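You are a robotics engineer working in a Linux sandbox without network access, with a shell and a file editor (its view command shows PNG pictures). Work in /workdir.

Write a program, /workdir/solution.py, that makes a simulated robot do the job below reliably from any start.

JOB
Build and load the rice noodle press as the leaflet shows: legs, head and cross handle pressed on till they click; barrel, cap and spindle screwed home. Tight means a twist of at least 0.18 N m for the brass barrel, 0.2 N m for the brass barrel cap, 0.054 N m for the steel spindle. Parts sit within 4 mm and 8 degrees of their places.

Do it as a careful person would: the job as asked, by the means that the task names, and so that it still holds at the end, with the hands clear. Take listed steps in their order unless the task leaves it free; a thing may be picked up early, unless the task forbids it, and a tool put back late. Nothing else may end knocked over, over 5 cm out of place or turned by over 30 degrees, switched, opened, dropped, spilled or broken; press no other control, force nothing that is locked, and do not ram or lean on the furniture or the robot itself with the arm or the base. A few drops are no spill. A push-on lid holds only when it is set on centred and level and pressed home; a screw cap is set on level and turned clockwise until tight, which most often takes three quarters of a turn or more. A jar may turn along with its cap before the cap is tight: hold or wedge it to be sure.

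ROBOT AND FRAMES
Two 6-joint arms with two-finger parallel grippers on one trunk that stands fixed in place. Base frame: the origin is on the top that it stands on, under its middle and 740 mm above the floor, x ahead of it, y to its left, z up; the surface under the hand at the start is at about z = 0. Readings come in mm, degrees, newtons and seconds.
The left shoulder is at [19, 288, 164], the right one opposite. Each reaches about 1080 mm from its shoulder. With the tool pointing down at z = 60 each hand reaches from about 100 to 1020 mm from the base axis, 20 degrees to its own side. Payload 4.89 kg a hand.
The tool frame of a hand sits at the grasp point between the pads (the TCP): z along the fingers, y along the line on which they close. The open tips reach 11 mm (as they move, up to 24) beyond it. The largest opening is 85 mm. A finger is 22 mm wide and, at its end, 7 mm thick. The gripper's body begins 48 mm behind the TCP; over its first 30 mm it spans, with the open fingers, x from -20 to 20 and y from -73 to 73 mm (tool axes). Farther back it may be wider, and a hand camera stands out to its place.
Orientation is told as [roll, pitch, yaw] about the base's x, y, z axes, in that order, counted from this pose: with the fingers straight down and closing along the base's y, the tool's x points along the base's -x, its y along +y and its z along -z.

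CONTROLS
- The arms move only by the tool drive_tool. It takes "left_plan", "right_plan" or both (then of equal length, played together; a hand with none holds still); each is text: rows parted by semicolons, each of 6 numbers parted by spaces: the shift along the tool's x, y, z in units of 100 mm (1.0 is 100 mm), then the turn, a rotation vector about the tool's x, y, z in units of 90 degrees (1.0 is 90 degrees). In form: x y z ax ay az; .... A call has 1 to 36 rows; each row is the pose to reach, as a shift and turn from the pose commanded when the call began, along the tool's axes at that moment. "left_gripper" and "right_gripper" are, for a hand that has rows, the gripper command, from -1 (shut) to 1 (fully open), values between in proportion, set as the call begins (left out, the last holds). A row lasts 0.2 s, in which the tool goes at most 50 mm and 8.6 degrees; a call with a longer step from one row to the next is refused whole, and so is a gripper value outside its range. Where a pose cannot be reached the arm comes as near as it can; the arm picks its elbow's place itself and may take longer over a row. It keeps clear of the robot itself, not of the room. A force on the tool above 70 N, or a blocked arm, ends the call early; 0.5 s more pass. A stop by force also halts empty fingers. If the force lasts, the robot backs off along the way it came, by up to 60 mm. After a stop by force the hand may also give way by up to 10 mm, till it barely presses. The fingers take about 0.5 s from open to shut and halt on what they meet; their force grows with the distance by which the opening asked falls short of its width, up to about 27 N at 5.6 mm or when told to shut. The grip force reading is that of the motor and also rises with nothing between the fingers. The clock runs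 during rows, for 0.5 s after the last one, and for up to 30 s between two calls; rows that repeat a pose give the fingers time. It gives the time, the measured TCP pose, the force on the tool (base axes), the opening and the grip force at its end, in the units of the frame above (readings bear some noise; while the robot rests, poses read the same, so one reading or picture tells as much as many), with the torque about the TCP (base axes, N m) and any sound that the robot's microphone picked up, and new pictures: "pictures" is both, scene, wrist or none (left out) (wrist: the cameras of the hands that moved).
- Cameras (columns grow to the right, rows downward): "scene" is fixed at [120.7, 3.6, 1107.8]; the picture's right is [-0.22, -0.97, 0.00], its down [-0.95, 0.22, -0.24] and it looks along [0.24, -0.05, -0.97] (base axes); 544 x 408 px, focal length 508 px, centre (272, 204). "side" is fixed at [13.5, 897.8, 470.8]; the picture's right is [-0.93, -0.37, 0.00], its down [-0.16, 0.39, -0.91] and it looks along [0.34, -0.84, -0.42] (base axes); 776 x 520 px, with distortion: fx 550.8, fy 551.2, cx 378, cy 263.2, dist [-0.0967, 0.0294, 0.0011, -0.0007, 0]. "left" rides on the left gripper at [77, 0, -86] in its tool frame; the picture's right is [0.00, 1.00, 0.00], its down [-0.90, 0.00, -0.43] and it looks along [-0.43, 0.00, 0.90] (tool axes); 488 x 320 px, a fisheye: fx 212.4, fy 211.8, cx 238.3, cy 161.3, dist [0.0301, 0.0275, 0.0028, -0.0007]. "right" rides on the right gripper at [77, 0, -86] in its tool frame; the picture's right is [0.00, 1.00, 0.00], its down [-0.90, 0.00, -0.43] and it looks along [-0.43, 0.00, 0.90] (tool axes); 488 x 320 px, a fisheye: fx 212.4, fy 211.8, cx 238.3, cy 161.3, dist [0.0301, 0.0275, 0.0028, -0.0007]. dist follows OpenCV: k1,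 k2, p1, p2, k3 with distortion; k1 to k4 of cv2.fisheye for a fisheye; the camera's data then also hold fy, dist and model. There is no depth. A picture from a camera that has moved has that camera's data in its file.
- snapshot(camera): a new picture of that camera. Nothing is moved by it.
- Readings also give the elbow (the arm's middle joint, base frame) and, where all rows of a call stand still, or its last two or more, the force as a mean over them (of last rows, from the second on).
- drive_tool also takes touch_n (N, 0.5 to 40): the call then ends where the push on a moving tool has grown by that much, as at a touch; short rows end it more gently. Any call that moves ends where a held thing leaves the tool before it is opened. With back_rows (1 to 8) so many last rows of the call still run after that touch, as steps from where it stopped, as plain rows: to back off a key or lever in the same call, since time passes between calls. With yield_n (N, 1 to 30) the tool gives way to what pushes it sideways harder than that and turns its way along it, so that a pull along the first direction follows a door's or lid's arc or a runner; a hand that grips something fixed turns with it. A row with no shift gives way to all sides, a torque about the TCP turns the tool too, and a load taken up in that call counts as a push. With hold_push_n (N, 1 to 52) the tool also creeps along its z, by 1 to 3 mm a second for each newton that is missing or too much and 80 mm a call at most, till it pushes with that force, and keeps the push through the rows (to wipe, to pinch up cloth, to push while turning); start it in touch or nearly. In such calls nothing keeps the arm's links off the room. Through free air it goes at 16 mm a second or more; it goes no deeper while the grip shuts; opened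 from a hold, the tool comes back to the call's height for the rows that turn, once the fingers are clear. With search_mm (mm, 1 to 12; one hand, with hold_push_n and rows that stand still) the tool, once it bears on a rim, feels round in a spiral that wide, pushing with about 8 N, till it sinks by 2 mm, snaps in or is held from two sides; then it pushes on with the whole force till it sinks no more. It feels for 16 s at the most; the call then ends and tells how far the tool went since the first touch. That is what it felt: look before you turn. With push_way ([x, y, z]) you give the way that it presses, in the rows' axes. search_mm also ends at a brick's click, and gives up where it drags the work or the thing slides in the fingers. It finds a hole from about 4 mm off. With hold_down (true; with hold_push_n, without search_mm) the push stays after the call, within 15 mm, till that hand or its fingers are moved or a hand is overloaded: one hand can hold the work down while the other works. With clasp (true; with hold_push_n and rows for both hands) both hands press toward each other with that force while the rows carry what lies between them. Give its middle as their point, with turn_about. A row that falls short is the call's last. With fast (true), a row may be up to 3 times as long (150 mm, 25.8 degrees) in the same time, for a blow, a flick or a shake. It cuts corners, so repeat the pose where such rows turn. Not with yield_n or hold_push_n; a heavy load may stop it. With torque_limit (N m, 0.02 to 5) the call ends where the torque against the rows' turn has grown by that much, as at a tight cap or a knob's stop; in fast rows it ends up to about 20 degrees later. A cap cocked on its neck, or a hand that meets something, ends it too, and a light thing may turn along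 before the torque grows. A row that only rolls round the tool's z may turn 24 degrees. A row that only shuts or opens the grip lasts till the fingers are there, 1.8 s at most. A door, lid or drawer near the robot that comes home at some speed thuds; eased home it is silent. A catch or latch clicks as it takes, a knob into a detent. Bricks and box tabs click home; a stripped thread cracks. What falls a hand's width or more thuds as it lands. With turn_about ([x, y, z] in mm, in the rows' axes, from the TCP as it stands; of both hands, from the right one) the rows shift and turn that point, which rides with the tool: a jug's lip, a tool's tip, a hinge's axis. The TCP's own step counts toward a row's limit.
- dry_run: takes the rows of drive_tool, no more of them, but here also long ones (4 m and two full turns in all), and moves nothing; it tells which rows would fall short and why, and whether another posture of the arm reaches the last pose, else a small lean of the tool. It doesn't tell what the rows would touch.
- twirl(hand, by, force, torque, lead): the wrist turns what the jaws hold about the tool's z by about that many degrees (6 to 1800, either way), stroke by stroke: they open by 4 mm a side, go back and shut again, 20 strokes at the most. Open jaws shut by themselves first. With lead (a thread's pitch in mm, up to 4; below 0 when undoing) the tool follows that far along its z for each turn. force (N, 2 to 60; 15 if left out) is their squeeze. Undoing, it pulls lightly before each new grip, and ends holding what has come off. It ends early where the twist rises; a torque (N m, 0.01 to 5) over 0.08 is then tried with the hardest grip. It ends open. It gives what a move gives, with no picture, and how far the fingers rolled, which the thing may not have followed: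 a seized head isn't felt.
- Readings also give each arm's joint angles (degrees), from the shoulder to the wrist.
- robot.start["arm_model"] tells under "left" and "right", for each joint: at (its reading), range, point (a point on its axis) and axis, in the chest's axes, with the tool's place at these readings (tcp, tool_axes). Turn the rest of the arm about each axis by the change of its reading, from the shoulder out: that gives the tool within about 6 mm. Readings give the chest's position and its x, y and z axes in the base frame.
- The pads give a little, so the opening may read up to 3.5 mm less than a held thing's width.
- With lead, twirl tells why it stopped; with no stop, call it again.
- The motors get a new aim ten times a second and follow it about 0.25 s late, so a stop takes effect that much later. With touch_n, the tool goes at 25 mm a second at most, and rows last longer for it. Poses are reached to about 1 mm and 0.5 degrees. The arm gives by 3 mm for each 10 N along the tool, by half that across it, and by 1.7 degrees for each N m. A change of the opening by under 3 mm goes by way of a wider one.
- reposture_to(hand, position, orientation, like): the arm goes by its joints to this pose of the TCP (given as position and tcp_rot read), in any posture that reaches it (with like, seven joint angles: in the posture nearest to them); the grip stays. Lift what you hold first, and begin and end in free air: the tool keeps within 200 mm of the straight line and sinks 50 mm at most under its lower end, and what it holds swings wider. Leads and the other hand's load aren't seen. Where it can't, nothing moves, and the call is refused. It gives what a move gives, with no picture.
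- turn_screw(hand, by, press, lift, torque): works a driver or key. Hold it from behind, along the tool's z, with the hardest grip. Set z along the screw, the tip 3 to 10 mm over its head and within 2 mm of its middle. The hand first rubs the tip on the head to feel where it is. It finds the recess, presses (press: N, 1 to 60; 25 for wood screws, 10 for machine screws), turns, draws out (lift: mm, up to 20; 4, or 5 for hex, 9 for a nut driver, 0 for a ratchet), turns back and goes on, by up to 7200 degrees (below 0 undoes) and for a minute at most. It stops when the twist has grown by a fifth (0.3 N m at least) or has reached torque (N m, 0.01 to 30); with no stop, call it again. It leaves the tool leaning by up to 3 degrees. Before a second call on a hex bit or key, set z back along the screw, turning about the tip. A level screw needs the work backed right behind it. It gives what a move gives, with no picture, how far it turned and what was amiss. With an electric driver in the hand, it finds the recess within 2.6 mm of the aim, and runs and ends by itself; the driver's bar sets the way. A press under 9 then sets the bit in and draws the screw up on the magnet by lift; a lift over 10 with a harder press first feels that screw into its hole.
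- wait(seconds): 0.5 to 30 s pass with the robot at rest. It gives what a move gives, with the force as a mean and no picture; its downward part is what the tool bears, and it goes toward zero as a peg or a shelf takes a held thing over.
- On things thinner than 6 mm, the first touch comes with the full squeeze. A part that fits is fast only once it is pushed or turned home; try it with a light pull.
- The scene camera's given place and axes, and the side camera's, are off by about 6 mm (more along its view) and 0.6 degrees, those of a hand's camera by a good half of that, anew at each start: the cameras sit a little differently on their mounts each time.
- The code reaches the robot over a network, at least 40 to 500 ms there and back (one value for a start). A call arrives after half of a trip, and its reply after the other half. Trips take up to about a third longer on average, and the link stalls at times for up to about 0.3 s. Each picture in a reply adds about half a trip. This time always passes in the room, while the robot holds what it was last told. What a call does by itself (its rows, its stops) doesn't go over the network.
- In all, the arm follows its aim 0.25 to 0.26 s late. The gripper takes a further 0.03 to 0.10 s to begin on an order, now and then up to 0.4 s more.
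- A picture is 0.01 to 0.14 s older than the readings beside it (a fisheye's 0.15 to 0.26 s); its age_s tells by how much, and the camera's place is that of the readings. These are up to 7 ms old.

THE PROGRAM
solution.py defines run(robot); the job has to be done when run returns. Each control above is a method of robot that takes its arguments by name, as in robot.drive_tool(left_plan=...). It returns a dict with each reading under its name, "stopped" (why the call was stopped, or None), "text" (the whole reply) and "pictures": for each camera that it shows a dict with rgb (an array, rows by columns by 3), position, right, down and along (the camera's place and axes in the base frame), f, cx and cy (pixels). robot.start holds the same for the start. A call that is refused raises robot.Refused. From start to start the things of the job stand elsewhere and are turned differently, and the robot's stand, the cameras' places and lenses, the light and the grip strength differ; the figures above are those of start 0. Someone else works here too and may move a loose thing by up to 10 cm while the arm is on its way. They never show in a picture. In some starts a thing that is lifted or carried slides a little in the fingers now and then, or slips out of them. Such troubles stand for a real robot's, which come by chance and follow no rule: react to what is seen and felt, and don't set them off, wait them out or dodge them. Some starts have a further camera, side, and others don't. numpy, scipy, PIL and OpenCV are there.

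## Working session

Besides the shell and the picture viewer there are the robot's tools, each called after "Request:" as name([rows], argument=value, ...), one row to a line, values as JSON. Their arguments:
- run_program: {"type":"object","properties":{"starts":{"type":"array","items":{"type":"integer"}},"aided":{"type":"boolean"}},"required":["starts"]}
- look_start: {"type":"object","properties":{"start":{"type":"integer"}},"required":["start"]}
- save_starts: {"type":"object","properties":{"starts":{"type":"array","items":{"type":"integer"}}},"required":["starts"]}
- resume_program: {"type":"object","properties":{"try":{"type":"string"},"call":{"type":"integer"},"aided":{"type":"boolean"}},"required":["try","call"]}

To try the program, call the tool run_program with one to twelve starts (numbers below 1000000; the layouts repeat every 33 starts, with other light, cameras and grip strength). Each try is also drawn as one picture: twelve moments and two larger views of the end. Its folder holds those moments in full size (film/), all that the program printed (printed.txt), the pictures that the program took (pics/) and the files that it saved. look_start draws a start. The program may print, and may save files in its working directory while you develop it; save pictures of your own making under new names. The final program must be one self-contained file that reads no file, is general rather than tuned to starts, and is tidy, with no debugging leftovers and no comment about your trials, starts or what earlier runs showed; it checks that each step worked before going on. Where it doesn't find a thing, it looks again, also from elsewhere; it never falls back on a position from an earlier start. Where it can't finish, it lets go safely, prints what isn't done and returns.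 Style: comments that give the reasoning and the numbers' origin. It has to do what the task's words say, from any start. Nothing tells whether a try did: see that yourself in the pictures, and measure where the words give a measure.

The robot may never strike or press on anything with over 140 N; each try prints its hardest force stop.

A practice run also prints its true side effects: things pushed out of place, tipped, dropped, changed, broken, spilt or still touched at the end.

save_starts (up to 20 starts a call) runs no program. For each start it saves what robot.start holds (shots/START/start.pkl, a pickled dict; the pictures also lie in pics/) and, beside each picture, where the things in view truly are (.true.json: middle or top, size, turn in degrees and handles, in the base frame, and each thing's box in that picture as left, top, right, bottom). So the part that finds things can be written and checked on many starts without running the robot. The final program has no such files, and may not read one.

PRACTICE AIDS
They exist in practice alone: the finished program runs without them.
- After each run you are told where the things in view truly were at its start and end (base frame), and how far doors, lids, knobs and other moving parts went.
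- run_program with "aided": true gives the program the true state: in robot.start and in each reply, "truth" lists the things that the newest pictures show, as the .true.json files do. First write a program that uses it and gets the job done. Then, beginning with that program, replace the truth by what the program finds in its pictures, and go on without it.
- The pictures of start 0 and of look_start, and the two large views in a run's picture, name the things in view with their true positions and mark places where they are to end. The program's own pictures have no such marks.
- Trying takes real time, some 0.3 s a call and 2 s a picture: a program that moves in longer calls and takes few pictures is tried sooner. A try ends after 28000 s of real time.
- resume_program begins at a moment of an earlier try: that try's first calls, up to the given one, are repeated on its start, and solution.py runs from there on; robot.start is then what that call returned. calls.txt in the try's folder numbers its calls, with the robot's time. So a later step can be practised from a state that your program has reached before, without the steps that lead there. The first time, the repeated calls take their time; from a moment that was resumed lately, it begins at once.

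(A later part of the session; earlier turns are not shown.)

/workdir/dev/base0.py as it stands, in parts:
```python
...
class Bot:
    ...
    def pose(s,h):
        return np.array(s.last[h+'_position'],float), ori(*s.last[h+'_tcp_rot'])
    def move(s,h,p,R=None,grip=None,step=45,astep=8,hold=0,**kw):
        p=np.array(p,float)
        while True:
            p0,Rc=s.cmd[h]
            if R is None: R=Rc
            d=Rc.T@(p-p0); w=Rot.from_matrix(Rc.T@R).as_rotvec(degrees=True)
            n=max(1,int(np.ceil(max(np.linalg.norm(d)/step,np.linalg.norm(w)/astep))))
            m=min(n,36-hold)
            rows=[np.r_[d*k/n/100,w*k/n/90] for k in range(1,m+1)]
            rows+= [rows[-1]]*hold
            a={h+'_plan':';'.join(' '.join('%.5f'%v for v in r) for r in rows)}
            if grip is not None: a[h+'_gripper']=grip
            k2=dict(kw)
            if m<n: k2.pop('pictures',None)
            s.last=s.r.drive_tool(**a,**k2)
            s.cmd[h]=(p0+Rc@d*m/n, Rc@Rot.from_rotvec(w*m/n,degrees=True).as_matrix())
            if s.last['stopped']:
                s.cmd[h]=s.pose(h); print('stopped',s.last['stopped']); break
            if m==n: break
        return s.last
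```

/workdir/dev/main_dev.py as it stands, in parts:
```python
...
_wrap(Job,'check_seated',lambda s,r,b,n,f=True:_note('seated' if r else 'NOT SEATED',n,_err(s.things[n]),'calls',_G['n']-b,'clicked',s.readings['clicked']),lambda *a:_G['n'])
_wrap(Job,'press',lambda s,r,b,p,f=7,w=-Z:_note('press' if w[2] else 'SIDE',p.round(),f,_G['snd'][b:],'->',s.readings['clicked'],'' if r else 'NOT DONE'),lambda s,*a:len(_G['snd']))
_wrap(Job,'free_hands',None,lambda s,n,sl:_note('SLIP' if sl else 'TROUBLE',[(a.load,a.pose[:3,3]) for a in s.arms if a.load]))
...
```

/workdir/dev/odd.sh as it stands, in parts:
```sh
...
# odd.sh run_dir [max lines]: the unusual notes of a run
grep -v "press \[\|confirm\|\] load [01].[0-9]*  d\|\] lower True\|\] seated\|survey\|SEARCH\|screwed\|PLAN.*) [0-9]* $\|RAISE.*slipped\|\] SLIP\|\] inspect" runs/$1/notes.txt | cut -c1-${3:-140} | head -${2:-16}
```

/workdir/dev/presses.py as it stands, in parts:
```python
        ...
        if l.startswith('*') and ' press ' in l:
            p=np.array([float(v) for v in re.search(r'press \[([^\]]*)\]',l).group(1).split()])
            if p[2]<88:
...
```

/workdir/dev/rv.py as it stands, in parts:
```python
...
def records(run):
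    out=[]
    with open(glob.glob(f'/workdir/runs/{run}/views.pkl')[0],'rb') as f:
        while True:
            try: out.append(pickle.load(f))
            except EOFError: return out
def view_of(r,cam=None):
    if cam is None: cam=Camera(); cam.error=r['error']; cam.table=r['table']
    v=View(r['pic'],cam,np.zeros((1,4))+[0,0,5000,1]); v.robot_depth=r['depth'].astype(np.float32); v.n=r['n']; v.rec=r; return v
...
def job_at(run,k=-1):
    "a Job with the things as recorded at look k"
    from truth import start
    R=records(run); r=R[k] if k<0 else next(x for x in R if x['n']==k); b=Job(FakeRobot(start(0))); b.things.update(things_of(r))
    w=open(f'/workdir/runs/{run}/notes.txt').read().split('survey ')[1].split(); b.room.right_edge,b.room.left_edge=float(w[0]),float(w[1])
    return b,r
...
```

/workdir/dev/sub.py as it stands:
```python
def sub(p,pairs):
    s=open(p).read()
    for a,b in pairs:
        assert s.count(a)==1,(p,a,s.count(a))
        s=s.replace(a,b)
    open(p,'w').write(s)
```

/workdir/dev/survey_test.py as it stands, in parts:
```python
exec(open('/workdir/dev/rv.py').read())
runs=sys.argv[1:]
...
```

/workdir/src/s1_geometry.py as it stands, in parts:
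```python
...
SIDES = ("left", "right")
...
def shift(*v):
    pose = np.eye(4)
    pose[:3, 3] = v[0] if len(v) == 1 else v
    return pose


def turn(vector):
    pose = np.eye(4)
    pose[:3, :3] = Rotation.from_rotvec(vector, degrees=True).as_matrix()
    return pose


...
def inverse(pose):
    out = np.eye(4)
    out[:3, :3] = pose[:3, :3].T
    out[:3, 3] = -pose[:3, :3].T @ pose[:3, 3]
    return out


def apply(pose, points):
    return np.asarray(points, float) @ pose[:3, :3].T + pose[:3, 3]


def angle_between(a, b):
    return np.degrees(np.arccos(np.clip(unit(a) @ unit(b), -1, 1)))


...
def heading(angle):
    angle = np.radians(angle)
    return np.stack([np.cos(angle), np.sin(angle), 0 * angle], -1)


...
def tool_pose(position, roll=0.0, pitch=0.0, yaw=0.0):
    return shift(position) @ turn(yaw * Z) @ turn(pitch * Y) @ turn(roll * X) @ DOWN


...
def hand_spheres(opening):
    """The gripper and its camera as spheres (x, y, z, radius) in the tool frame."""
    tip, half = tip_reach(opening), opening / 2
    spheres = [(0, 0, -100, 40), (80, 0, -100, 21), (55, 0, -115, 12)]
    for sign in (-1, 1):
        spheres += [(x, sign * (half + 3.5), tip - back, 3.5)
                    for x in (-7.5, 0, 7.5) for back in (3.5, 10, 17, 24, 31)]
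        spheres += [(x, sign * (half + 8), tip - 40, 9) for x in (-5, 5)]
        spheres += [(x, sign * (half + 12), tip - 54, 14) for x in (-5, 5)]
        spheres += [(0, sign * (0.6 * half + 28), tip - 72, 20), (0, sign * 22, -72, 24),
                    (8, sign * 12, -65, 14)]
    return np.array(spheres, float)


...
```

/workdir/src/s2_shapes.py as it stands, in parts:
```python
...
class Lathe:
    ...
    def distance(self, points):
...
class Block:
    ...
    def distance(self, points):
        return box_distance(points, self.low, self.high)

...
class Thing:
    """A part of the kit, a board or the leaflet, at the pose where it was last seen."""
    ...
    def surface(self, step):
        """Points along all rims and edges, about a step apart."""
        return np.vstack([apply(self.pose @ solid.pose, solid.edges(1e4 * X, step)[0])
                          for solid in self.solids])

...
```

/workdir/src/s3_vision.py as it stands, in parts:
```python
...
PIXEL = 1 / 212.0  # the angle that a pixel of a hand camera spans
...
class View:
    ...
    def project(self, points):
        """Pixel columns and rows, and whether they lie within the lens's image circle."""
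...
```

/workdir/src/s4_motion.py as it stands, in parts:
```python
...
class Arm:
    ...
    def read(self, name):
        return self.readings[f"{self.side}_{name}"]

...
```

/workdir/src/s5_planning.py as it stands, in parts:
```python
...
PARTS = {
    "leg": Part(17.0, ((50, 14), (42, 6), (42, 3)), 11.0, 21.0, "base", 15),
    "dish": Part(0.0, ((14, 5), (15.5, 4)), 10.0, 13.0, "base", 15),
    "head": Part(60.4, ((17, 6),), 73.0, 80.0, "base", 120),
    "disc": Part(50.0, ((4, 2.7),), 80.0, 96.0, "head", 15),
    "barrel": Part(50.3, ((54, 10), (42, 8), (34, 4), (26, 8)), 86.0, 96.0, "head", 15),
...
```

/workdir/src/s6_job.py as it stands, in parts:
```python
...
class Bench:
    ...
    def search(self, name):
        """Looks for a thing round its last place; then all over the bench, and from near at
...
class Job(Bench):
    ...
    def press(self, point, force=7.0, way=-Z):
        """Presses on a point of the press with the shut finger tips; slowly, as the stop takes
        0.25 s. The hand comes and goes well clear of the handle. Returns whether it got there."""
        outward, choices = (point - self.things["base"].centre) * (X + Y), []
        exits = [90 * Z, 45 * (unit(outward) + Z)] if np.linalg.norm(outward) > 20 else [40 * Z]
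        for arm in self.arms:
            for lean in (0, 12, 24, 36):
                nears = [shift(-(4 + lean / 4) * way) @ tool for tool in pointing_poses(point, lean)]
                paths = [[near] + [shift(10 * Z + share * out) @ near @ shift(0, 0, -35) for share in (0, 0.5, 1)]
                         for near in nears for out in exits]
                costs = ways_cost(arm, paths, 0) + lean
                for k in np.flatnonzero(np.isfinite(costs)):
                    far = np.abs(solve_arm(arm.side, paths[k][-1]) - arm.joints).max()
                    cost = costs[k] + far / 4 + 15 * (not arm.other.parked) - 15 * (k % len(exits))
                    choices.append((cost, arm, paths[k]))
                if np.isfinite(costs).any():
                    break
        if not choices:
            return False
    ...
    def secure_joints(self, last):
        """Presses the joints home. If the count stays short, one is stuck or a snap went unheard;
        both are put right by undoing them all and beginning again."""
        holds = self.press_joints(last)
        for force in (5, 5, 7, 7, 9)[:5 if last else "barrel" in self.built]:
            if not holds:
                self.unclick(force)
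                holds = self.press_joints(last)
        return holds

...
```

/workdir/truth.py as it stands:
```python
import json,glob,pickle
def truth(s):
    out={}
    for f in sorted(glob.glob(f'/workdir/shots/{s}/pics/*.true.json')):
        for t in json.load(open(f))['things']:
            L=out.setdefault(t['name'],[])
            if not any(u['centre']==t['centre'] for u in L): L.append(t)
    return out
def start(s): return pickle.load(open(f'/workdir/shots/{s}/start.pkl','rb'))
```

```bash
cd /workdir; cat > /tmp/t.py <<'EOF'
import glob,re
for run in sorted(glob.glob('runs/037_start*')):
    L=open(run+'/log.txt').read().split('\n')
    for i,l in enumerate(L):
        if l.startswith('*') and ' press [' in l:
            calls=L[i-4:i]
            if any('pop' in c for c in calls[:2]):
                print(run[5:],l[:70])
                for c in calls[:4]:
                    c=re.sub(r"'head pan[^']*',?",'',c); c=re.sub(r'stopped in row (\d+).*',r'row \1',c); print('    ',c.split('drive')[-1][:200])
EOF
python3 /tmp/t.py
```

```text
037_start118 * [443|868] press [249.  27.  81.] 7 ---+++ -> 3 
      right_plan=9r[0.225 -0.172 0.447 -0.13 -0.0349 -0.332] right_gripper=-1.0 | [245.6, -21.1, 200.8] [10.3, -5.8, 89.3] F[-0.3, 0.0, 0.8] T0.03 w0.2 f26.5 
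      right_plan=11r[-0.37 -0.24 0.907 -0 0 0] | [254.6, 25.5, 114.2] [10.0, -6.2, 89.4] F[-1.2, -0.4, 4.3] T0.02 w0.2 f26.5 ['heard: pop, pop, pop']
      touch_n=7.0 right_plan=20r[0.0364 -0.0159 0.136 0 0 0] | [254.6, 26.0, 114.2] [9.9, -6.5, 89.3] F[0.0, -0.4, 1.5] T0.0 w0.2 f26.7 ['heard: snap, snap', "row 6
      right_plan=11r[0.377 0.238 -0.888 -0.00608 0.00613 -0.00064] | [244.3, -20.7, 199.8] [10.7, -5.3, 89.6] F[0.0, 0.8, 0.4] T0.03 w0.2 f26.6 ['heard: snap']
037_start118 * [485|995] press [232. 112.  81.] 7 ----+++-- -> 2 
      left_plan=14r[1.68 0.716 0.645 0.346 -0.2 -0] left_gripper=-1.0 | [208.5, 156.6, 199.9] [-10.7, -6.1, -59.6] F[-0.4, -0.2, 0.3] T-0.01 w0.1 f26.1 
      left_plan=11r[-0.383 0.189 0.918 0 0 0] | [240.7, 115.0, 127.4] [-9.3, -9.8, -59.3] F[7.0, 3.4, 38.0] T0.32 w0.1 f26.6 ['heard: pop, pop, pop, pop']
      touch_n=7.0 left_plan=36r[0.117 -0.00268 0.282 0.0125 0.0414 -0.0055] | [240.5, 115.5, 127.2] [-8.8, -10.4, -59.1] F[-1.8, 2.0, 2.2] T0.07 w0.1 f26.6 ['heard: snap, snap', "row 5
      left_plan=13r[0.378 -0.191 -0.796 0.0187 0.0492 -0.00438] | [210.1, 156.3, 200.8] [-10.7, -5.6, -59.5] F[-0.2, 0.5, -0.5] T0.0 w0.1 f26.5 ['heard: snap, pop, pop']
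037_start124 * [485|1003] press [233. -50.  82.] 7 ---+++ -> 4 
      right_plan=13r[1.74 -0.166 -0.122 0.0186 -0.0694 0.673] right_gripper=-1.0 | [223.6, -44.3, 246.3] [-10.0, -6.1, 31.0] F[-0.3, -0.4, -0.1] T0.02 w0.1 f18.8 
      right_plan=13r[0.104 0.18 1.33 -0 -0 0] | [231.1, -44.8, 122.6] [-10.1, -8.3, 30.8] F[0.2, 1.6, 26.0] T0.16 w0.1 f19.1 ['heard: pop, pop, pop']
      touch_n=7.0 right_plan=20r[0.0341 0.0116 0.137 0 0 0] | [229.4, -48.8, 107.4] [-10.0, -6.0, 30.6] F[-0.7, 1.1, 0.5] T0.0 w0.1 f18.4 ['heard: snap, snap, snap', "row 11
      right_plan=13r[-0.112 -0.166 -1.39 0.00484 0.00047 0.00053] | [222.0, -43.4, 247.4] [-10.5, -6.2, 30.6] F[0.0, 1.1, -0.2] T-0.01 w0.1 f18.9 
037_start124 * [530|1188] press [247.  55.  81.] 7 ---+++-- -> 3 
      left_plan=18r[-0.118 -1.85 0.687 -0.361 -0.208 -1.02] left_gripper=-1.0 | [205.3, 107.2, 200.0] [21.1, -11.7, -92.4] F[0.9, 0.3, 0.8] T-0.02 w0.0 f19.5 
      left_plan=11r[-0.268 -0.00949 1.01 -0 -0 -0] | [238.7, 59.7, 113.1] [21.2, -11.8, -92.3] F[0.6, 0.2, -0.6] T0.03 w0.0 f19.3 ['heard: pop, pop, pop']
      touch_n=7.0 left_plan=20r[0.0488 -0.0587 0.12 0 0 0] | [237.8, 61.6, 105.8] [21.2, -11.7, -92.3] F[0.0, 0.6, 1.8] T0.0 w0.0 f19.7 ['heard: snap, snap, snap', "row 15
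      left_plan=11r[0.239 0.0414 -1.07 0.00103 7e-05 -0.00124] | [204.7, 106.5, 199.4] [21.2, -11.8, -92.3] F[0.2, 0.5, 0.3] T0.01 w0.0 f19.3 ['heard: pop, pop']
037_start125 * [490|940] press [290. -34.  82.] 7 -+- -> 4 
      right_plan=13r[2.03 0.0934 0.368 0.0186 -0.0694 0.673] right_gripper=-1.0 | [254.5, -66.0, 202.1] [-10.6, -6.3, 30.4] F[0.3, 0.2, 0.1] T0.0 w0.0 f18.8 
      right_plan=11r[-0.337 0.317 0.89 -0 0 0] | [284.6, -32.8, 112.9] [-10.8, -6.1, 30.4] F[-0.4, -0.3, -0.2] T0.0 w0.0 f18.6 ['heard: pop']
      touch_n=7.0 right_plan=20r[0.0353 0.0136 0.137 0 0 0] | [284.0, -32.3, 106.7] [-10.7, -6.0, 30.4] F[-0.3, -0.2, 0.8] T0.0 w0.0 f19.1 ['heard: snap', "row 13
      right_plan=11r[0.311 -0.332 -0.944 -0.00317 7e-05 -0.00164] | [255.7, -67.1, 201.8] [-10.2, -6.2, 30.3] F[-0.2, 0.3, 0.0] T0.01 w0.0 f19.0 ['heard: pop']
037_start125 * [502|989] press [303.  72.  81.] 7 ---+++ -> 5 
      right_plan=9r[-1.55 0.837 0.0204 -0 0.136 -0.36] right_gripper=-1.0 | [257.7, 121.1, 198.7] [-21.2, 11.8, 87.9] F[-0.3, 0.2, 0.5] T-0.03 w0.0 f18.9 
      right_plan=11r[0.262 -0.00057 1.01 -0 0 0] | [294.9, 74.9, 112.6] [-21.2, 11.7, 87.9] F[0.1, 0.5, 0.2] T0.02 w0.0 f19.0 ['heard: pop, pop, pop']
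      touch_n=7.0 right_plan=20r[-0.0072 0.06 0.129 0 0 0] | [294.6, 74.5, 105.3] [-21.2, 11.7, 87.9] F[-0.4, -0.7, -0.2] T-0.01 w0.0 f19.0 ['heard: snap, snap, snap', "row 11
      right_plan=11r[-0.267 -0.0253 -1.09 -0.00148 0.00071 0.00079] | [258.7, 122.2, 200.9] [-21.2, 11.7, 87.9] F[0.4, -0.1, 0.4] T0.0 w0.0 f18.6 
037_start131 * [502|1145] press [286.  63.  81.] 7 --- -> 2 
      right_plan=9r[-1.46 0.993 -0.0532 -0 0.136 -0.36] right_gripper=-1.0 | [240.5, 113.1, 199.3] [-20.9, 11.7, 87.7] F[-0.3, 0.2, -0.9] T0.01 w0.0 f34.4 []
      right_plan=11r[0.24 -0.0326 1.02 -0 -0 0] | [277.5, 68.0, 112.1] [-20.9, 11.7, 87.7] F[0.3, -0.4, 0.0] T0.01 w0.0 f34.9 [ 'heard: pop, pop, pop']
      touch_n=7.0 right_plan=20r[-0.007 0.0595 0.129 0 0 0] | [276.4, 66.8, 105.4] [-20.9, 11.7, 87.7] F[-0.3, 1.2, 0.1] T-0.04 w0.0 f34.9 [ "row 15
      right_plan=11r[-0.238 0.00047 -1.09 0.00231 -7e-05 -0.00124] | [239.8, 112.9, 199.5] [-21.1, 12.0, 88.0] F[-0.2, -0.1, 1.2] T-0.02 w0.0 f34.1 []
037_start47 * [477|931] press [246. -42.  82.] 7 -- -> 3 
      right_plan=13r[2.04 0.0505 0.374 0.0186 -0.0694 0.673] right_gripper=-1.0 | [211.2, -74.5, 200.9] [-10.3, -5.8, 30.3] F[0.5, 0.0, 0.0] T0.01 w0.0 f29.5 
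      right_plan=11r[-0.331 0.327 0.887 0 -0 -0] | [240.9, -38.9, 110.7] [-10.4, -6.0, 30.4] F[-1.2, -0.1, -1.0] T0.02 w0.0 f28.6 ['heard: pop']
      touch_n=7.0 right_plan=20r[0.0343 0.012 0.137 0 0 0] | [240.4, -40.4, 107.3] [-10.3, -5.8, 30.4] F[-0.4, 0.6, 0.7] T-0.02 w0.0 f29.6 ["row 11
      right_plan=11r[0.313 -0.334 -0.939 0.00128 -0.00211 -0.00124] | [213.7, -75.1, 201.4] [-10.2, -6.3, 30.4] F[-0.1, -0.9, -0.1] T0.02 w0.0 f29.2 ['heard: pop']
037_start47 * [490|989] press [256.  64.  81.] 7 ---+++- -> 4 
      left_plan=9r[1.54 -0.866 0.00519 -0 -0.136 -0.36] left_gripper=-1.0 | [214.2, 113.9, 199.0] [21.0, -11.6, -92.4] F[0.9, -0.3, 0.3] T0.0 w0.0 f29.5 
      left_plan=11r[-0.258 0.00626 1.01 0 0 0] | [250.2, 68.9, 112.3] [21.0, -11.6, -92.4] F[0.1, 1.1, -0.8] T-0.04 w0.0 f29.7 ['heard: pop, pop, pop']
      touch_n=7.0 left_plan=20r[0.0484 -0.0593 0.12 0 0 0] | [248.1, 70.5, 105.7] [21.0, -11.6, -92.4] F[-0.7, 0.5, 0.5] T0.02 w0.0 f29.1 ['heard: snap, snap, snap', "row 13
      left_plan=11r[0.225 0.0136 -1.08 -0.00142 -0.00057 -0.00265] | [212.2, 113.7, 201.4] [21.1, -11.9, -92.2] F[-1.0, 0.6, 0.5] T-0.05 w0.0 f30.3 ['heard: pop']
037_start63 * [568|1369] press [338.  34.  81.] 7 ---+-+ -> 3 
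      left_plan=11r[0.968 -1.65 0.413 0 -0.19 -0.317] left_gripper=-1.0 | [389.1, 23.7, 201.0] [-10.3, -5.9, -179.8] F[0.0, -0.6, 0.2] T0.0 w0.1 f19.8 
      left_plan=11r[-0.39 0.1 0.935 -0 -0 -0] | [340.7, 29.7, 110.9] [-10.2, -6.5, -179.5] F[0.1, 0.1, 0.3] T0.01 w0.1 f20.2 ['heard: pop, pop, pop']
      touch_n=7.0 left_plan=20r[0.0009 0.00635 0.142 0 0 0] | [340.9, 30.1, 111.2] [-10.4, -6.1, -179.6] F[-0.6, -1.1, 2.0] T0.04 w0.1 f19.6 ['heard: snap, pop', "row 6
      left_plan=11r[0.385 -0.0985 -0.942 0.00017 0.00116 -0.00184] | [390.2, 24.4, 200.9] [-10.3, -6.0, -179.7] F[0.7, -0.3, -0.5] T-0.01 w0.1 f20.0 ['heard: snap']
```

```bash
cd /workdir; cat > /tmp/t.py <<'EOF'
exec(open('/workdir/dev/rv.py').read())
import re
for run in sorted(glob.glob('runs/037_start*')):
    L=open(run+'/log.txt').read().split('\n')
    N=open(run+'/notes.txt').read()
    P=[np.array(m.split(),float) for m in re.findall(r'press \[([^\]]*)\]',N[N.index('seated handle'):])]
    c=np.mean(P[:3],0); yaw=np.degrees(np.arctan2(*(P[0]-c)[1::-1])); base=shift(c[0],c[1],0)@turn(yaw*Z)
    hy={'46':-89,'47':-91,'63':-95,'118':-133,'120':-98,'122':-91,'124':-91,'125':-91,'128':-124,'130':-95,'131':-59,'135':-83}[run.split('start')[1]]
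    T={n:Thing(n,base@shift(0,0,PARTS[n].seat)) for n in('barrel','cap','spindle','head')}; T['handle']=Thing('handle',shift(c[0],c[1],201)@turn(hy*Z))
    stage=''
    for i,l in enumerate(L):
        if l.startswith('*') and '] seated ' in l: stage=l.split('] seated ')[1][:4]
        if l.startswith('*') and ' press [' in l and stage in('cap ','spin','hand'):
            calls=L[i-4:i]
            try: ps=[tool_pose(*(lambda a,b:(a,*b))(*[np.array(x.split(','),float) for x in re.search(r'\| \[([^\]]*)\] \[([^\]]*)\]',c_).groups()])) for c_ in calls]
            except AttributeError: continue
            if ps[1][2,3]>150: continue
            tool=ps[1].copy(); tool[:3,:3]=ps[0][:3,:3]
            H=hand_spheres(0); res=[]
            for n in ('cap','handle')[:1+(stage=='hand')]:
                best=(99,)
                for s in np.linspace(0,1,10):
                    t=shift(10*s*Z)@tool@shift(0,0,-35*s); d=T[n].distance(apply(t,H[:,:3]),100)-H[:,3]
                    if d.min()<best[0]:
                        q=apply(inverse(t),T[n].surface(2.0)); k=d.argmin(); best=(round(d.min(),1),round(s,1),H[k],q[np.linalg.norm(q-H[k,:3],axis=1).argmin()])
                res.append((best,n))
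            b=min(res,key=lambda r:r[0][0])
            if 'pop' in calls[1] or b[0][0]<4: print(run[14:],l[2:8],'POP' if 'pop' in calls[1] else '   ',b[1],*b[0])
EOF
python3 /tmp/t.py
```

```text
118 [443|8 POP cap 3.8 0.0 [ -5.  -12.  -29.7  14. ] [-22.5  -9.5 -31.4]
118 [485|9 POP cap 2.0 0.0 [ -5.  -12.  -29.7  14. ] [-20.6  -8.5 -28. ]
118 [517|1     cap 2.2 0.0 [ -5.  -12.  -29.7  14. ] [-20.7  -9.3 -27. ]
124 [485|1 POP handle 11.0 0.0 [   0.    0. -100.   40.] [-41.  -23.6 -80.6]
124 [530|1 POP handle 9.8 0.8 [  0.   28.  -47.7  20. ] [-10.   55.8 -44.3]
125 [490|9 POP handle 13.5 0.0 [   0.    0. -100.   40.] [-45.1 -26.8 -89.3]
125 [502|9 POP handle 9.9 0.8 [  0.  -28.  -47.7  20. ] [  8.9 -56.4 -44.9]
131 [490|1     handle -0.0 0.4 [  0.  22. -72.  24.] [ 20.3  34.5 -69. ]
131 [502|1 POP handle -2.0 0.8 [  0.  -28.  -47.7  20. ] [ 14.8 -38.1 -46.2]
131 [518|1     handle 1.1 0.4 [  0.  22. -72.  24.] [ 20.7  36.  -69.3]
131 [538|1     handle -1.3 0.4 [  0.  22. -72.  24.] [ 18.7  34.8 -70.3]
131 [550|1     handle -2.3 0.8 [  0.  -28.  -47.7  20. ] [ 14.3 -38.4 -46.1]
47 [477|9 POP handle 10.9 0.0 [   0.    0. -100.   40.] [-43.6 -25.2 -92.4]
47 [490|9 POP handle 9.4 0.8 [  0.   28.  -47.7  20. ] [ -9.9  55.5 -45.4]
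63 [568|1 POP cap 7.2 0.0 [ -5.  -12.  -29.7  14. ] [-26.2 -12.  -30.4]
```

```bash
cd /workdir; python3 - <<'EOF'
exec(open('/workdir/dev/sub.py').read())
sub('src/s1_geometry.py',[('''        spheres += [(0, sign * (0.6 * half + 28), tip - 72, 20), (0, sign * 22, -72, 24),
                    (8, sign * 12, -65, 14)]
''','''        spheres += [(0, sign * (0.6 * half + 28), tip - 72, 20), (0, sign * 22, -72, 24),
                    (0, sign * (0.2 * half + 45), -58 - 0.4 * half, 20), (8, sign * 12, -65, 14)]
''')])
EOF
python3 /tmp/t.py; cat > /tmp/u.py <<'EOF'
exec(open('/workdir/dev/rv.py').read())
R=[r for r in records('037_start120')]
ims=[]
for r in [min(R,key=lambda r:r['opening']+5*bool(r['load'])),min(R,key=lambda r:abs(r['opening']-33))]:
    v=view_of(r); im=cv2.resize(r['pic']['rgb'],None,fx=1.6,fy=1.6); im=(255*(im/255.)**.55).astype(np.uint8)
    H=hand_spheres(r['opening']); P=apply(r['tool'],H[:,:3]); c,w,_=v.project(P)
    for k in range(len(H)):
        if 8<H[k,3]<22 and H[k,1]>0: cv2.circle(im,(int(c[k]*1.6),int(w[k]*1.6)),int(1.6*np.arcsin(H[k,3]/np.linalg.norm(P[k]-v.eye))/PIXEL),(255,0,0),1)
    ims.append(im)
cv2.imwrite('/tmp/a.png',np.hstack(ims)[...,::-1])
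EOF
ls runs/037_start120 runs/037_start46 runs/035_start46; ls runs/*/views.pkl | wc -l; ls -la runs/*/views.pkl | tail -5
```

```text
118 [443|8 POP cap 3.8 0.0 [ -5.  -12.  -29.7  14. ] [-22.5  -9.5 -31.4]
118 [485|9 POP cap 2.0 0.0 [ -5.  -12.  -29.7  14. ] [-20.6  -8.5 -28. ]
118 [517|1     cap 2.2 0.0 [ -5.  -12.  -29.7  14. ] [-20.7  -9.3 -27. ]
120 [547|1     handle -2.1 0.4 [  0. -45. -58.  20.] [ 13.2 -57.2 -56.9]
120 [575|1     handle -1.3 0.4 [  0. -45. -58.  20.] [ 13.5 -58.  -58.1]
120 [615|1     handle 3.7 0.4 [  0. -45. -58.  20.] [-17.3 -61.  -55.4]
120 [619|1     handle -0.7 0.4 [  0. -45. -58.  20.] [ 13.8 -58.6 -58.5]
120 [643|1     handle 3.9 0.4 [  0. -45. -58.  20.] [-17.2 -61.5 -56.2]
120 [647|1     handle -1.3 0.4 [  0. -45. -58.  20.] [ 13.2 -58.4 -58. ]
120 [691|1     handle -0.8 0.4 [  0. -45. -58.  20.] [ 13.7 -58.5 -57.9]
120 [719|1     handle -0.9 0.4 [  0. -45. -58.  20.] [ 13.9 -58.2 -56.6]
120 [743|1     handle 3.6 0.4 [  0. -45. -58.  20.] [-17.7 -60.5 -56.8]
120 [747|1     handle -0.8 0.4 [  0. -45. -58.  20.] [ 14.1 -58.2 -57.7]
120 [795|1     handle -1.9 0.4 [  0. -45. -58.  20.] [ 13.  -57.7 -58.1]
120 [827|2     handle -2.3 0.4 [  0. -45. -58.  20.] [ 12.9 -57.2 -58.2]
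122 [465|9     handle 0.3 0.6 [  0. -45. -58.  20.] [ 20.2 -47.6 -58.8]
122 [501|1     cap 3.2 0.0 [  0. -45. -58.  20.] [  2.5 -54.6 -37. ]
124 [485|1 POP handle 11.0 0.0 [   0.    0. -100.   40.] [-41.  -23.6 -80.6]
124 [518|1     cap 3.7 0.0 [  0. -45. -58.  20.] [  0.8 -55.5 -36.7]
124 [530|1 POP handle -4.0 0.4 [  0.  45. -58.  20.] [-10.3  57.3 -57. ]
125 [490|9 POP handle 13.5 0.0 [   0.    0. -100.   40.] [-45.1 -26.8 -89.3]
125 [502|9 POP handle -4.3 0.6 [  0. -45. -58.  20.] [  9.4 -57.1 -54.7]
125 [522|1     cap 2.2 0.0 [  0. -45. -58.  20.] [  0.6 -54.3 -37.9]
125 [534|1     handle -2.3 0.4 [  0. -45. -58.  20.] [  9.9 -59.7 -56.9]
128 [495|9     handle 3.9 0.7 [  0. -45. -58.  20.] [ 23.7 -47.5 -56. ]
131 [486|1     handle -0.8 1.0 [  0.  45. -58.  20.] [ -9.4  61.7 -57.3]
131 [490|1     handle -0.0 0.4 [  0.  22. -72.  24.] [ 20.3  34.5 -69. ]
131 [502|1 POP handle -7.2 0.6 [  0. -45. -58.  20.] [ 12.8 -45.7 -59. ]
131 [518|1     handle 1.1 0.4 [  0.  22. -72.  24.] [ 20.7  36.  -69.3]
131 [534|1     handle -1.8 1.0 [  0.  45. -58.  20.] [ -8.2  61.1 -56. ]
131 [538|1     handle -1.3 0.4 [  0.  22. -72.  24.] [ 18.7  34.8 -70.3]
131 [550|1     handle -7.7 0.6 [  0. -45. -58.  20.] [ 12.3 -45.9 -58.8]
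135 [525|1     handle 1.4 0.7 [  0.  45. -58.  20.] [ 21.   49.3 -56.9]
135 [529|1     handle -0.8 0.4 [  0.  45. -58.  20.] [ 13.3  58.9 -56.7]
46 [509|1     cap 3.1 0.0 [  0.  45. -58.  20.] [ -0.7  53.9 -36.6]
46 [543|1     cap 1.6 0.0 [  0.  45. -58.  20.] [ -0.8  54.6 -38.6]
47 [477|9 POP handle 10.9 0.0 [   0.    0. -100.   40.] [-43.6 -25.2 -92.4]
47 [486|9     handle 2.8 0.4 [  0.  45. -58.  20.] [ 19.4  57.1 -57.4]
47 [490|9 POP handle -4.4 0.6 [  0.  45. -58.  20.] [-10.3  56.3 -55.2]
47 [514|1     cap 3.3 0.0 [  0. -45. -58.  20.] [  1.4 -54.4 -36.8]
47 [526|1     handle -2.4 0.4 [  0.  45. -58.  20.] [-11.1  58.8 -58.3]
63 [527|1     cap 3.6 0.0 [  0. -45. -58.  20.] [  1.5 -54.4 -36.4]
63 [535|1     handle 3.2 0.6 [  0. -45. -58.  20.] [-20.  -56.  -53.8]
63 [564|1     cap 3.1 0.0 [  0. -45. -58.  20.] [  1.2 -54.6 -37. ]
63 [568|1 POP cap 7.2 0.0 [ -5.  -12.  -29.7  14. ] [-26.2 -12.  -30.4]
63 [576|1     handle 1.3 0.4 [  0.  45. -58.  20.] [-10.3  63.5 -55.9]
runs/035_start46:
calls.txt
film.png
log.txt
notes.txt
printed.txt
solution.py

runs/037_start120:
calls.txt
film.png
log.txt
notes.txt
printed.txt
solution.py

runs/037_start46:
calls.txt
film.png
log.txt
notes.txt
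printed.txt
solution.py
18
-rw-r--r-- 1 agent agent 35369003 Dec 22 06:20 runs/036_start105/views.pkl
-rw-r--r-- 1 agent agent 35369272 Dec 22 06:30 runs/036_start109/views.pkl
-rw-r--r-- 1 agent agent 38517602 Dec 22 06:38 runs/036_start111/views.pkl
-rw-r--r-- 1 agent agent 37730599 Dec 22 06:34 runs/036_start47/views.pkl
-rw-r--r-- 1 agent agent 36942733 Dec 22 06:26 runs/036_start63/views.pkl
```

```bash
cd /workdir; cat > /tmp/u.py <<'EOF'
exec(open('/workdir/dev/rv.py').read())
from truth import start
ims=[]
for s in range(40):
    st=start(s)
    for cam in ('side','scene'):
        p=st['pictures'].get(cam)
        if p is None: continue
        A=np.array([p['right'],p['down'],p['along']]); e=np.array(p['position'])
        for side in SIDES:
            T=tool_pose(st[side+'_position'],*st[side+'_tcp_rot'])
            def pr(q):
                c=(apply(T,q)-e)@A.T
                K=np.array([[p['f'],0,p['cx']],[0,p.get('fy',p['f']),p['cy']],[0,0,1.]])
                return cv2.projectPoints(c.reshape(-1,3),np.zeros(3),np.zeros(3),K,np.array(p.get('dist') or [0.]*5,float))[0].reshape(-1,2),c.reshape(-1,3)[:,2]
            (uv,),(d,)=pr(np.array([[0,0,-80.]])); h,w=p['rgb'].shape[:2]
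            el=angle_between(e-apply(T,(0,0,-80)),Z)
            r=int(130*p['f']/d)
            if d>0 and r<uv[0]<w-r and r<uv[1]<h-r and el>60 and 'fish' not in str(p.get('model')):
                x0,y0=int(uv[0])-r,int(uv[1])-r; k=400/(2*r)
                im=cv2.resize(p['rgb'][y0:y0+2*r,x0:x0+2*r],(400,400),interpolation=cv2.INTER_CUBIC); im=(255*(im/255.)**.6).astype(np.uint8)
                H=hand_spheres(85); U,D=pr(H[:,:3])
                for u,dd,hh in zip(U,D,H):
                    if hh[3]>=21 or hh[0]>50: cv2.circle(im,(int((u[0]-x0)*k),int((u[1]-y0)*k)),int(hh[3]*p['f']/dd*k),(255,0,0),1)
                az=np.degrees(np.arctan2(*apply(inverse(T),e)[1::-1]))
                cv2.putText(im,f'{s} {side} az{az:.0f} el{el:.0f}',(3,14),0,.5,(255,255,0)); ims.append((-r,im))
ims=[i for _,i in sorted(ims,key=lambda x:x[0])]; print(len(ims)); ims=ims[:8]
cv2.imwrite('/tmp/a.png',np.vstack([np.hstack(ims[:4]),np.hstack(ims[4:8])])[...,::-1])
for tool,c,hy in ((tool_pose([240.7,115,127.4],-9.3,-9.8,-59.3),(264,75),-133),(tool_pose([231.1,-44.8,122.6],-10.1,-8.3,30.8),(270,12),-91),(tool_pose([254.6,25.5,114.2],10,-6.2,89.4),(264,75),-133),(tool_pose([340.9,30.1,111.2],-10.4,-6.1,-179.6),(288,35),-95)):
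    print([apply(inverse(tool),np.r_[c,216.6]+s*heading(hy)) for s in (-55,0,55)])
EOF
python3 /tmp/u.py
```

```text
Traceback (most recent call last):
  File "/tmp/u.py", line 16, in <module>
    (uv,),(d,)=pr(np.array([[0,0,-80.]])); h,w=p['rgb'].shape[:2]
               ~~^^^^^^^^^^^^^^^^^^^^^^^^
  File "/tmp/u.py", line 15, in pr
    return cv2.projectPoints(c.reshape(-1,3),np.zeros(3),np.zeros(3),K,np.array(p.get('dist') or [0.]*5,float))[0].reshape(-1,2),c.reshape(-1,3)[:,2]
                                                                                ^^^^^^^^^^^^^^^^^^^^^^^
ValueError: The truth value of an array with more than one element is ambiguous. Use a.any() or a.all()
```

View /tmp/a.png

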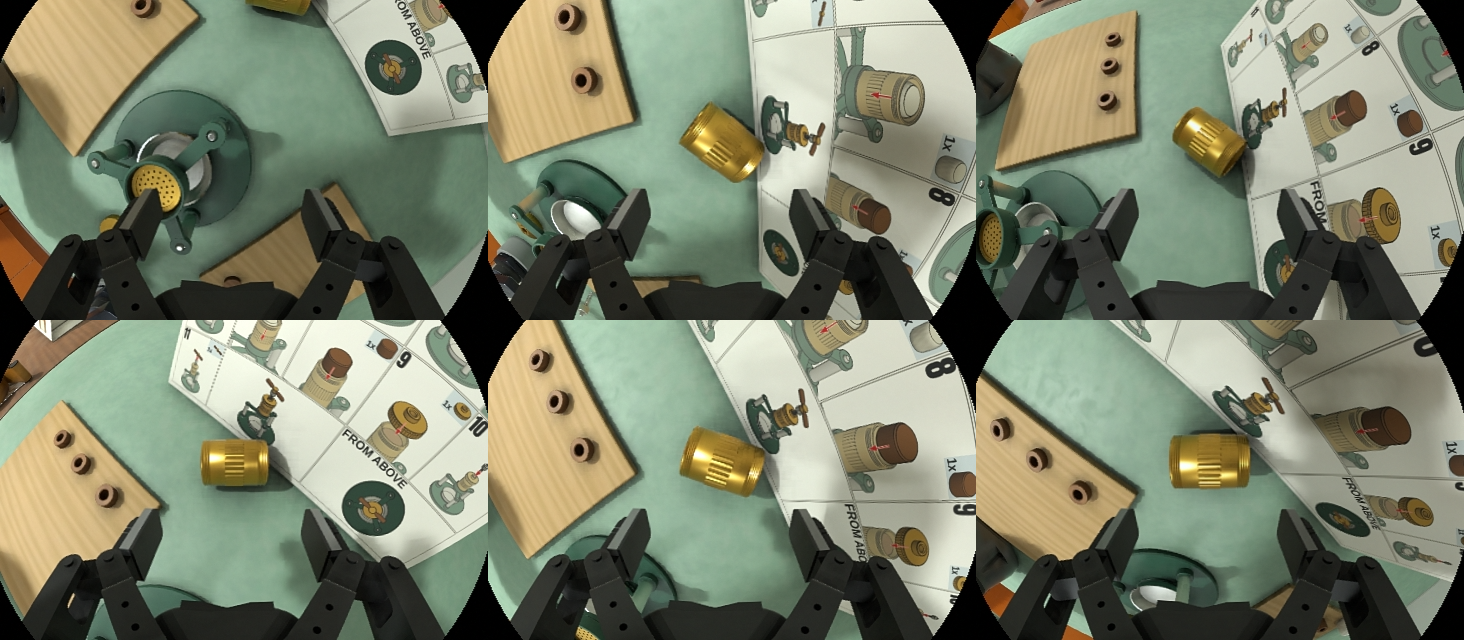

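```bash
cd /workdir; sed -i "s/np.array(p.get('dist') or \[0.\]\*5,float)/np.array(p['dist'] if p.get('dist') is not None else [0.]*5,float)/" /tmp/u.py; python3 /tmp/u.py
```

```text
19
[array([-45.6,  38.4, -90. ]), array([-60.8, -13.3, -78.9]), array([-76. , -65. , -67.8])]
[array([-104.1,   60.4,  -91.8]), array([-75.4,  13.7, -87.8]), array([-46.7, -33.1, -83.7])]
[array([-100.7,  -29.3,  -98.6]), array([-60.4,   8. , -96.5]), array([-20. ,  45.3, -94.4])]
[array([-58.6, -77. , -87.3]), array([-63.8, -23.1, -96.6]), array([ -68.9,   30.9, -105.9])]
```

View /tmp/a.png

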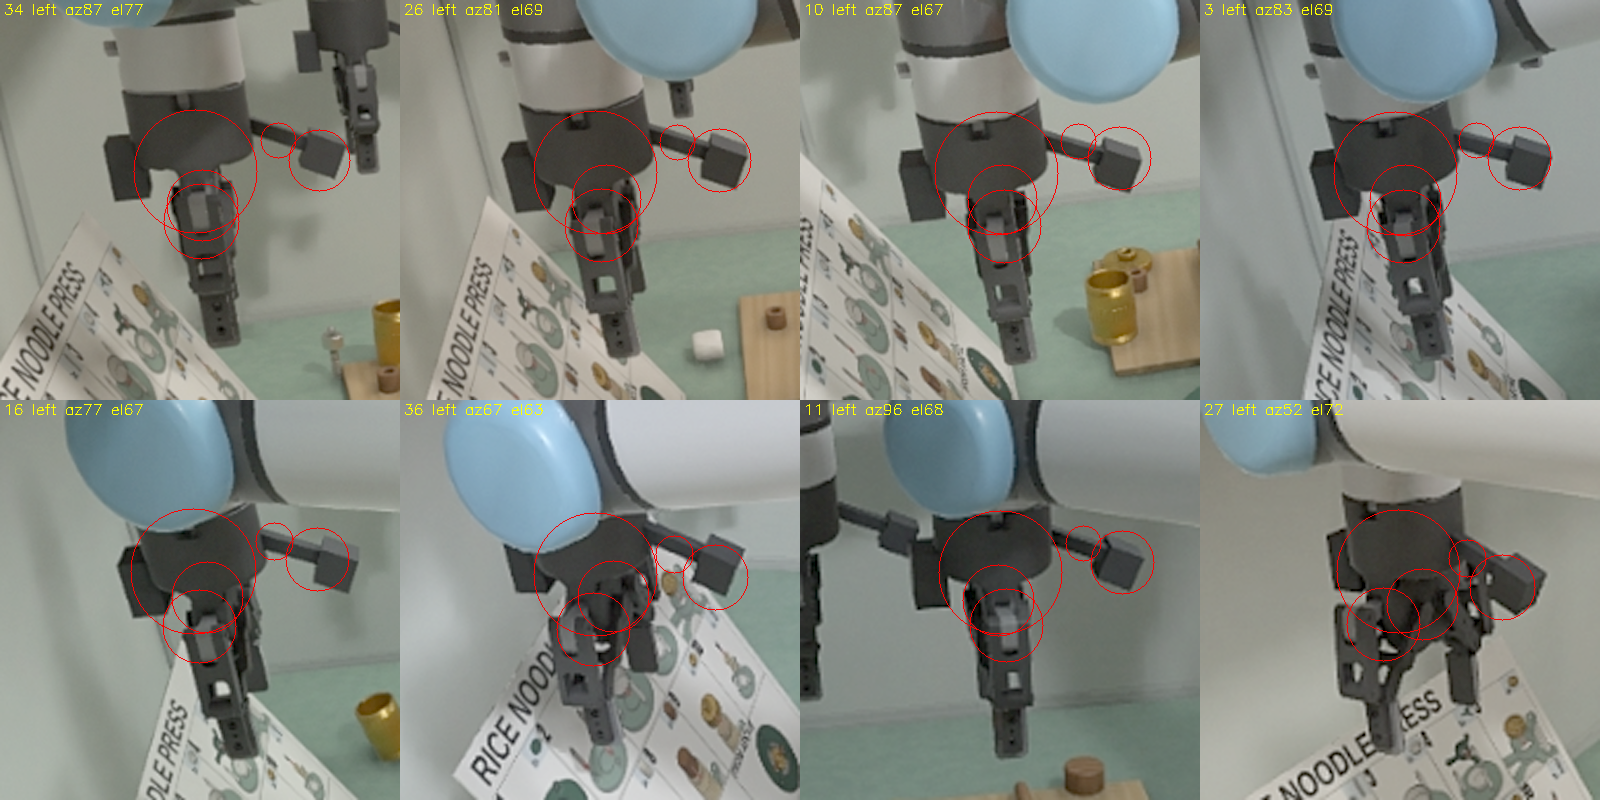

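```bash
cd /workdir; python3 - <<'EOF'
exec(open('/workdir/dev/sub.py').read())
sub('src/s1_geometry.py',[('''    """The gripper and its camera as spheres (x, y, z, radius) in the tool frame."""
''','''    """The gripper, its camera and the box opposite as spheres (x, y, z, radius) in the tool frame."""
'''),('''                    (0, sign * (0.2 * half + 45), -58 - 0.4 * half, 20), (8, sign * 12, -65, 14)]
''','''                    (0, sign * (0.2 * half + 45), -58 - 0.4 * half, 20), (8, sign * 12, -65, 14),
                    (-46, sign * 16, -101, 20)]
''')])
EOF
python3 /tmp/t.py | grep POP;  python3 /tmp/t.py | grep -v POP | grep -- "-46\. " | cut -c1-100 | head -20; cat /tmp/p.py; ls runs/*/views.pkl
```

```text
118 [443|8 POP cap 3.8 0.0 [ -5.  -12.  -29.7  14. ] [-22.5  -9.5 -31.4]
118 [485|9 POP handle -8.5 0.0 [ -46.   16. -101.   20.] [-50.2   5.1 -86.8]
124 [485|1 POP handle -5.0 0.0 [ -46.  -16. -101.   20.] [-46.4 -14.9 -81.6]
124 [530|1 POP handle -4.0 0.4 [  0.  45. -58.  20.] [-10.3  57.3 -57. ]
125 [490|9 POP handle -10.2 0.0 [ -46.  -16. -101.   20.] [-50.4 -18.  -90.3]
125 [502|9 POP handle -4.3 0.6 [  0. -45. -58.  20.] [  9.4 -57.1 -54.7]
131 [502|1 POP handle -7.2 0.6 [  0. -45. -58.  20.] [ 12.8 -45.7 -59. ]
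47 [477|9 POP handle -13.8 0.0 [ -46.  -16. -101.   20.] [-48.9 -16.5 -93.4]
47 [490|9 POP handle -4.4 0.6 [  0.  45. -58.  20.] [-10.3  56.3 -55.2]
63 [568|1 POP handle -12.2 0.0 [ -46.  -16. -101.   20.] [-53.2 -18.6 -99. ]
118 [473|9     handle -7.2 0.0 [ -46.  -16. -101.   20.] [ -58.5  -18.6 -101.6]
118 [505|1     handle -8.7 0.0 [ -46.  -16. -101.   20.] [ -56.7  -19.7 -101.9]
118 [517|1     handle -7.6 0.0 [ -46.   16. -101.   20.] [-50.4   4.6 -85.8]
120 [531|1     handle -8.4 0.1 [ -46.   16. -101.   20.] [ -56.6   20.6 -100. ]
120 [551|1     handle -6.6 0.0 [ -46.   16. -101.   20.] [-55.6  23.5 -95.3]
120 [559|1     handle -7.4 0.1 [ -46.   16. -101.   20.] [ -58.1   19.9 -100.4]
120 [579|1     handle -7.3 0.0 [ -46.   16. -101.   20.] [-55.   22.7 -94.9]
120 [587|1     handle -7.1 0.0 [ -46.   16. -101.   20.] [ -57.7   21.6 -100. ]
120 [603|1     handle -7.5 0.1 [ -46.   16. -101.   20.] [ -57.6   20.6 -100.3]
120 [623|1     handle -7.3 0.0 [ -46.   16. -101.   20.] [-54.1  23.8 -95.1]
120 [631|1     handle -7.7 0.0 [ -46.   16. -101.   20.] [ -57.3   21.  -100.2]
120 [651|1     handle -7.4 0.0 [ -46.   16. -101.   20.] [-54.5  23.  -95. ]
120 [659|1     handle -8.2 0.0 [ -46.   16. -101.   20.] [ -56.8   20.8 -100.7]
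120 [675|1     handle -7.5 0.1 [ -46.   16. -101.   20.] [ -57.3   21.5 -100.4]
120 [695|1     handle -6.8 0.0 [ -46.   16. -101.   20.] [-54.5  24.3 -95.4]
120 [703|1     handle -8.3 0.0 [ -46.   16. -101.   20.] [ -56.4   21.5 -100.3]
120 [723|1     handle -7.4 0.0 [ -46.   16. -101.   20.] [-54.3  23.2 -94.6]
120 [731|1     handle -8.0 0.0 [ -46.   16. -101.   20.] [ -56.8   21.2 -101.8]
120 [751|1     handle -7.2 0.0 [ -46.   16. -101.   20.] [-54.3  23.  -94.2]
120 [759|1     handle -7.2 0.1 [ -46.   16. -101.   20.] [-57.8  20.9 -99.8]
import sys,glob,time
sys.path.insert(0,'/workdir')
exec(open('/workdir/dev/ds.py').read().replace("s[123]*","s[12345]*"))
from truth import truth,start
def world(s):
    room=Room(); rd=dict(start(s)); rd['clicked']=0
    arms=[Arm(None,x,room,rd) for x in SIDES]; arms[0].other,arms[1].other=arms[1],arms[0]
    n=0; TT=truth(s)
    for L in truth(s).values():
        for t in L:
            if t['name'] not in NAME: continue
            th=true_thing(t); k=th.kind
            if t['tilt']>60: th.pose=shift(t['centre'])@turn((t['yaw']+90)*Z)@turn(t['tilt']*Y)@shift(0,0,-th.high[2]/2)
            elif t['tilt']>0:
                b=true_thing(TT.get('press frame board' if k in('head','dish') else 'press barrel board',TT['noodle press base'])[0]); c=th.pose[:3,3].copy(); l=apply(inverse(b.pose),c); j=np.argmax(abs(l[:2])-b.high[:2]); o=b.pose[:3,j]*np.sign(l[j])
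                th.pose=shift(c[0],c[1],0)@turn(np.cross(Z,o)*t['tilt'])@turn(yaw_of(th.pose)*Z)@shift(0,0,-th.high[2]/2); th.pose=shift(0,0,-lowest(th))@th.pose
            if k=='leg': n+=1; k=f'leg {n}'
            room.things[k]=th
    room.right_edge=min(-560,room.things['base'].pose[1,3]-600); room.left_edge=room.right_edge+1205
    return room,arms
if __name__=='__main__':
  for s in range(int(sys.argv[1]),int(sys.argv[2])):
    room,arms=world(s); out=[]; t0=time.time()
    for name in ['leg 1','leg 2','leg 3','dish','head','disc','barrel','dough','piston','cap','spindle','handle']:
        if name not in room.things: out.append(name+' absent'); continue
        th=room.things[name]; p=PARTS[th.kind]; P=room.things['base'].pose@(SOCKETS[int(name[-1])-1] if th.kind=='leg' else turn(90*Z*(name=='handle')))@shift(0,0,p.seat)
        pl=plan_move(arms,name,[P@turn(a*Z) for a in range(0,360,p.symmetry)],True)
        if pl.arm is None:
            sp=free_spots(room,name)[0]; p2=plan_move(arms,name,[shift(sp)@turn(a*Z) for a in range(0,360,15)],False); out.append(f'stage{sp} {p2.arm and p2.arm.side} {p2.grasp}')
        if pl.arm is None: out.append(f'{name}:NONE@{th.centre.round()}t{tilt_of(th.pose):.0f}')
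        elif pl.cost>55: out.append(f'{name}:{pl.arm.side[0]}{pl.grasp.tilt}/{pl.cost:.0f}')
        th.pose=P
    print(s,'%.0fs'%(time.time()-t0),*out,flush=True)
runs/028_start0/views.pkl
runs/030_start22/views.pkl
runs/030_start24/views.pkl
runs/031_start14/views.pkl
runs/031_start20/views.pkl
runs/031_start27/views.pkl
runs/031_start6/views.pkl
runs/033_start31/views.pkl
runs/036_start100/views.pkl
runs/036_start101/views.pkl
runs/036_start102/views.pkl
runs/036_start103/views.pkl
runs/036_start104/views.pkl
runs/036_start105/views.pkl
runs/036_start109/views.pkl
runs/036_start111/views.pkl
runs/036_start47/views.pkl
runs/036_start63/views.pkl
```

```bash
cd /workdir; python3 - <<'EOF'
exec(open('/workdir/dev/sub.py').read())
sub('src/s6_job.py',[('''                paths = [[near] + [shift(10 * Z + share * out) @ near @ shift(0, 0, -35) for share in (0, 0.5, 1)]
                         for near in nears for out in exits]
''','''                paths = [[shift(share * out + back / 3 * Z) @ near @ shift(0, 0, -back)
                          for back, share in ((0, 0), (18, 0), (36, 0), (36, 0.4), (36, 1))]
                         for near in nears for out in exits]
'''),('(5, 5, 7, 7, 9)[','(7, 8, 9, 9, 9)[')])
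sub('dev/main_dev.py',[("'press' if w[2] else 'SIDE'","'press' if w[2]<-.5 else 'SIDE'")])
EOF
cp /tmp/p.py dev/layouts.py; export OMP_NUM_THREADS=1 OPENBLAS_NUM_THREADS=1; (timeout 570 python3 /tmp/p.py 0 17 > /tmp/o1 2>&1 &); timeout 570 python3 /tmp/p.py 17 33 > /tmp/o2 2>&1; sleep 5; cat /tmp/o1 /tmp/o2
```

```text
0 3s
1 5s dough:r-30/61 piston:r60/87
2 4s dough:r-30/59
3 3s piston:r60/89
4 2s cap:r-30/77
5 3s
6 2s
7 5s barrel:r60/78
8 6s barrel:r60/115 piston:r45/57
9 4s
10 2s
11 5s dough:r-45/80 cap:r-30/80
12 3s
13 5s barrel:r45/62
14 3s piston:r45/56
15 2s
16 2s piston:r45/70
17 2s
18 3s barrel:r-45/58
19 3s
20 4s spindle:r75/106
21 3s dough:r-30/58
22 4s piston:r60/78
23 3s piston:r45/59
24 5s head:l45/71 barrel:r-45/58 piston:r45/57
25 4s barrel:r45/56
26 6s stage[ 420. -160.   12.] right Grasp(hold=(26, 5), azimuth=165, tilt=75, flip=0) dough:NONE@[ 502. -216.   18.]t90
27 3s
28 3s
29 3s dough:r-30/70 piston:r45/67
30 3s cap:r30/62
31 3s piston:r45/78
32 2s dough:r-30/57
```

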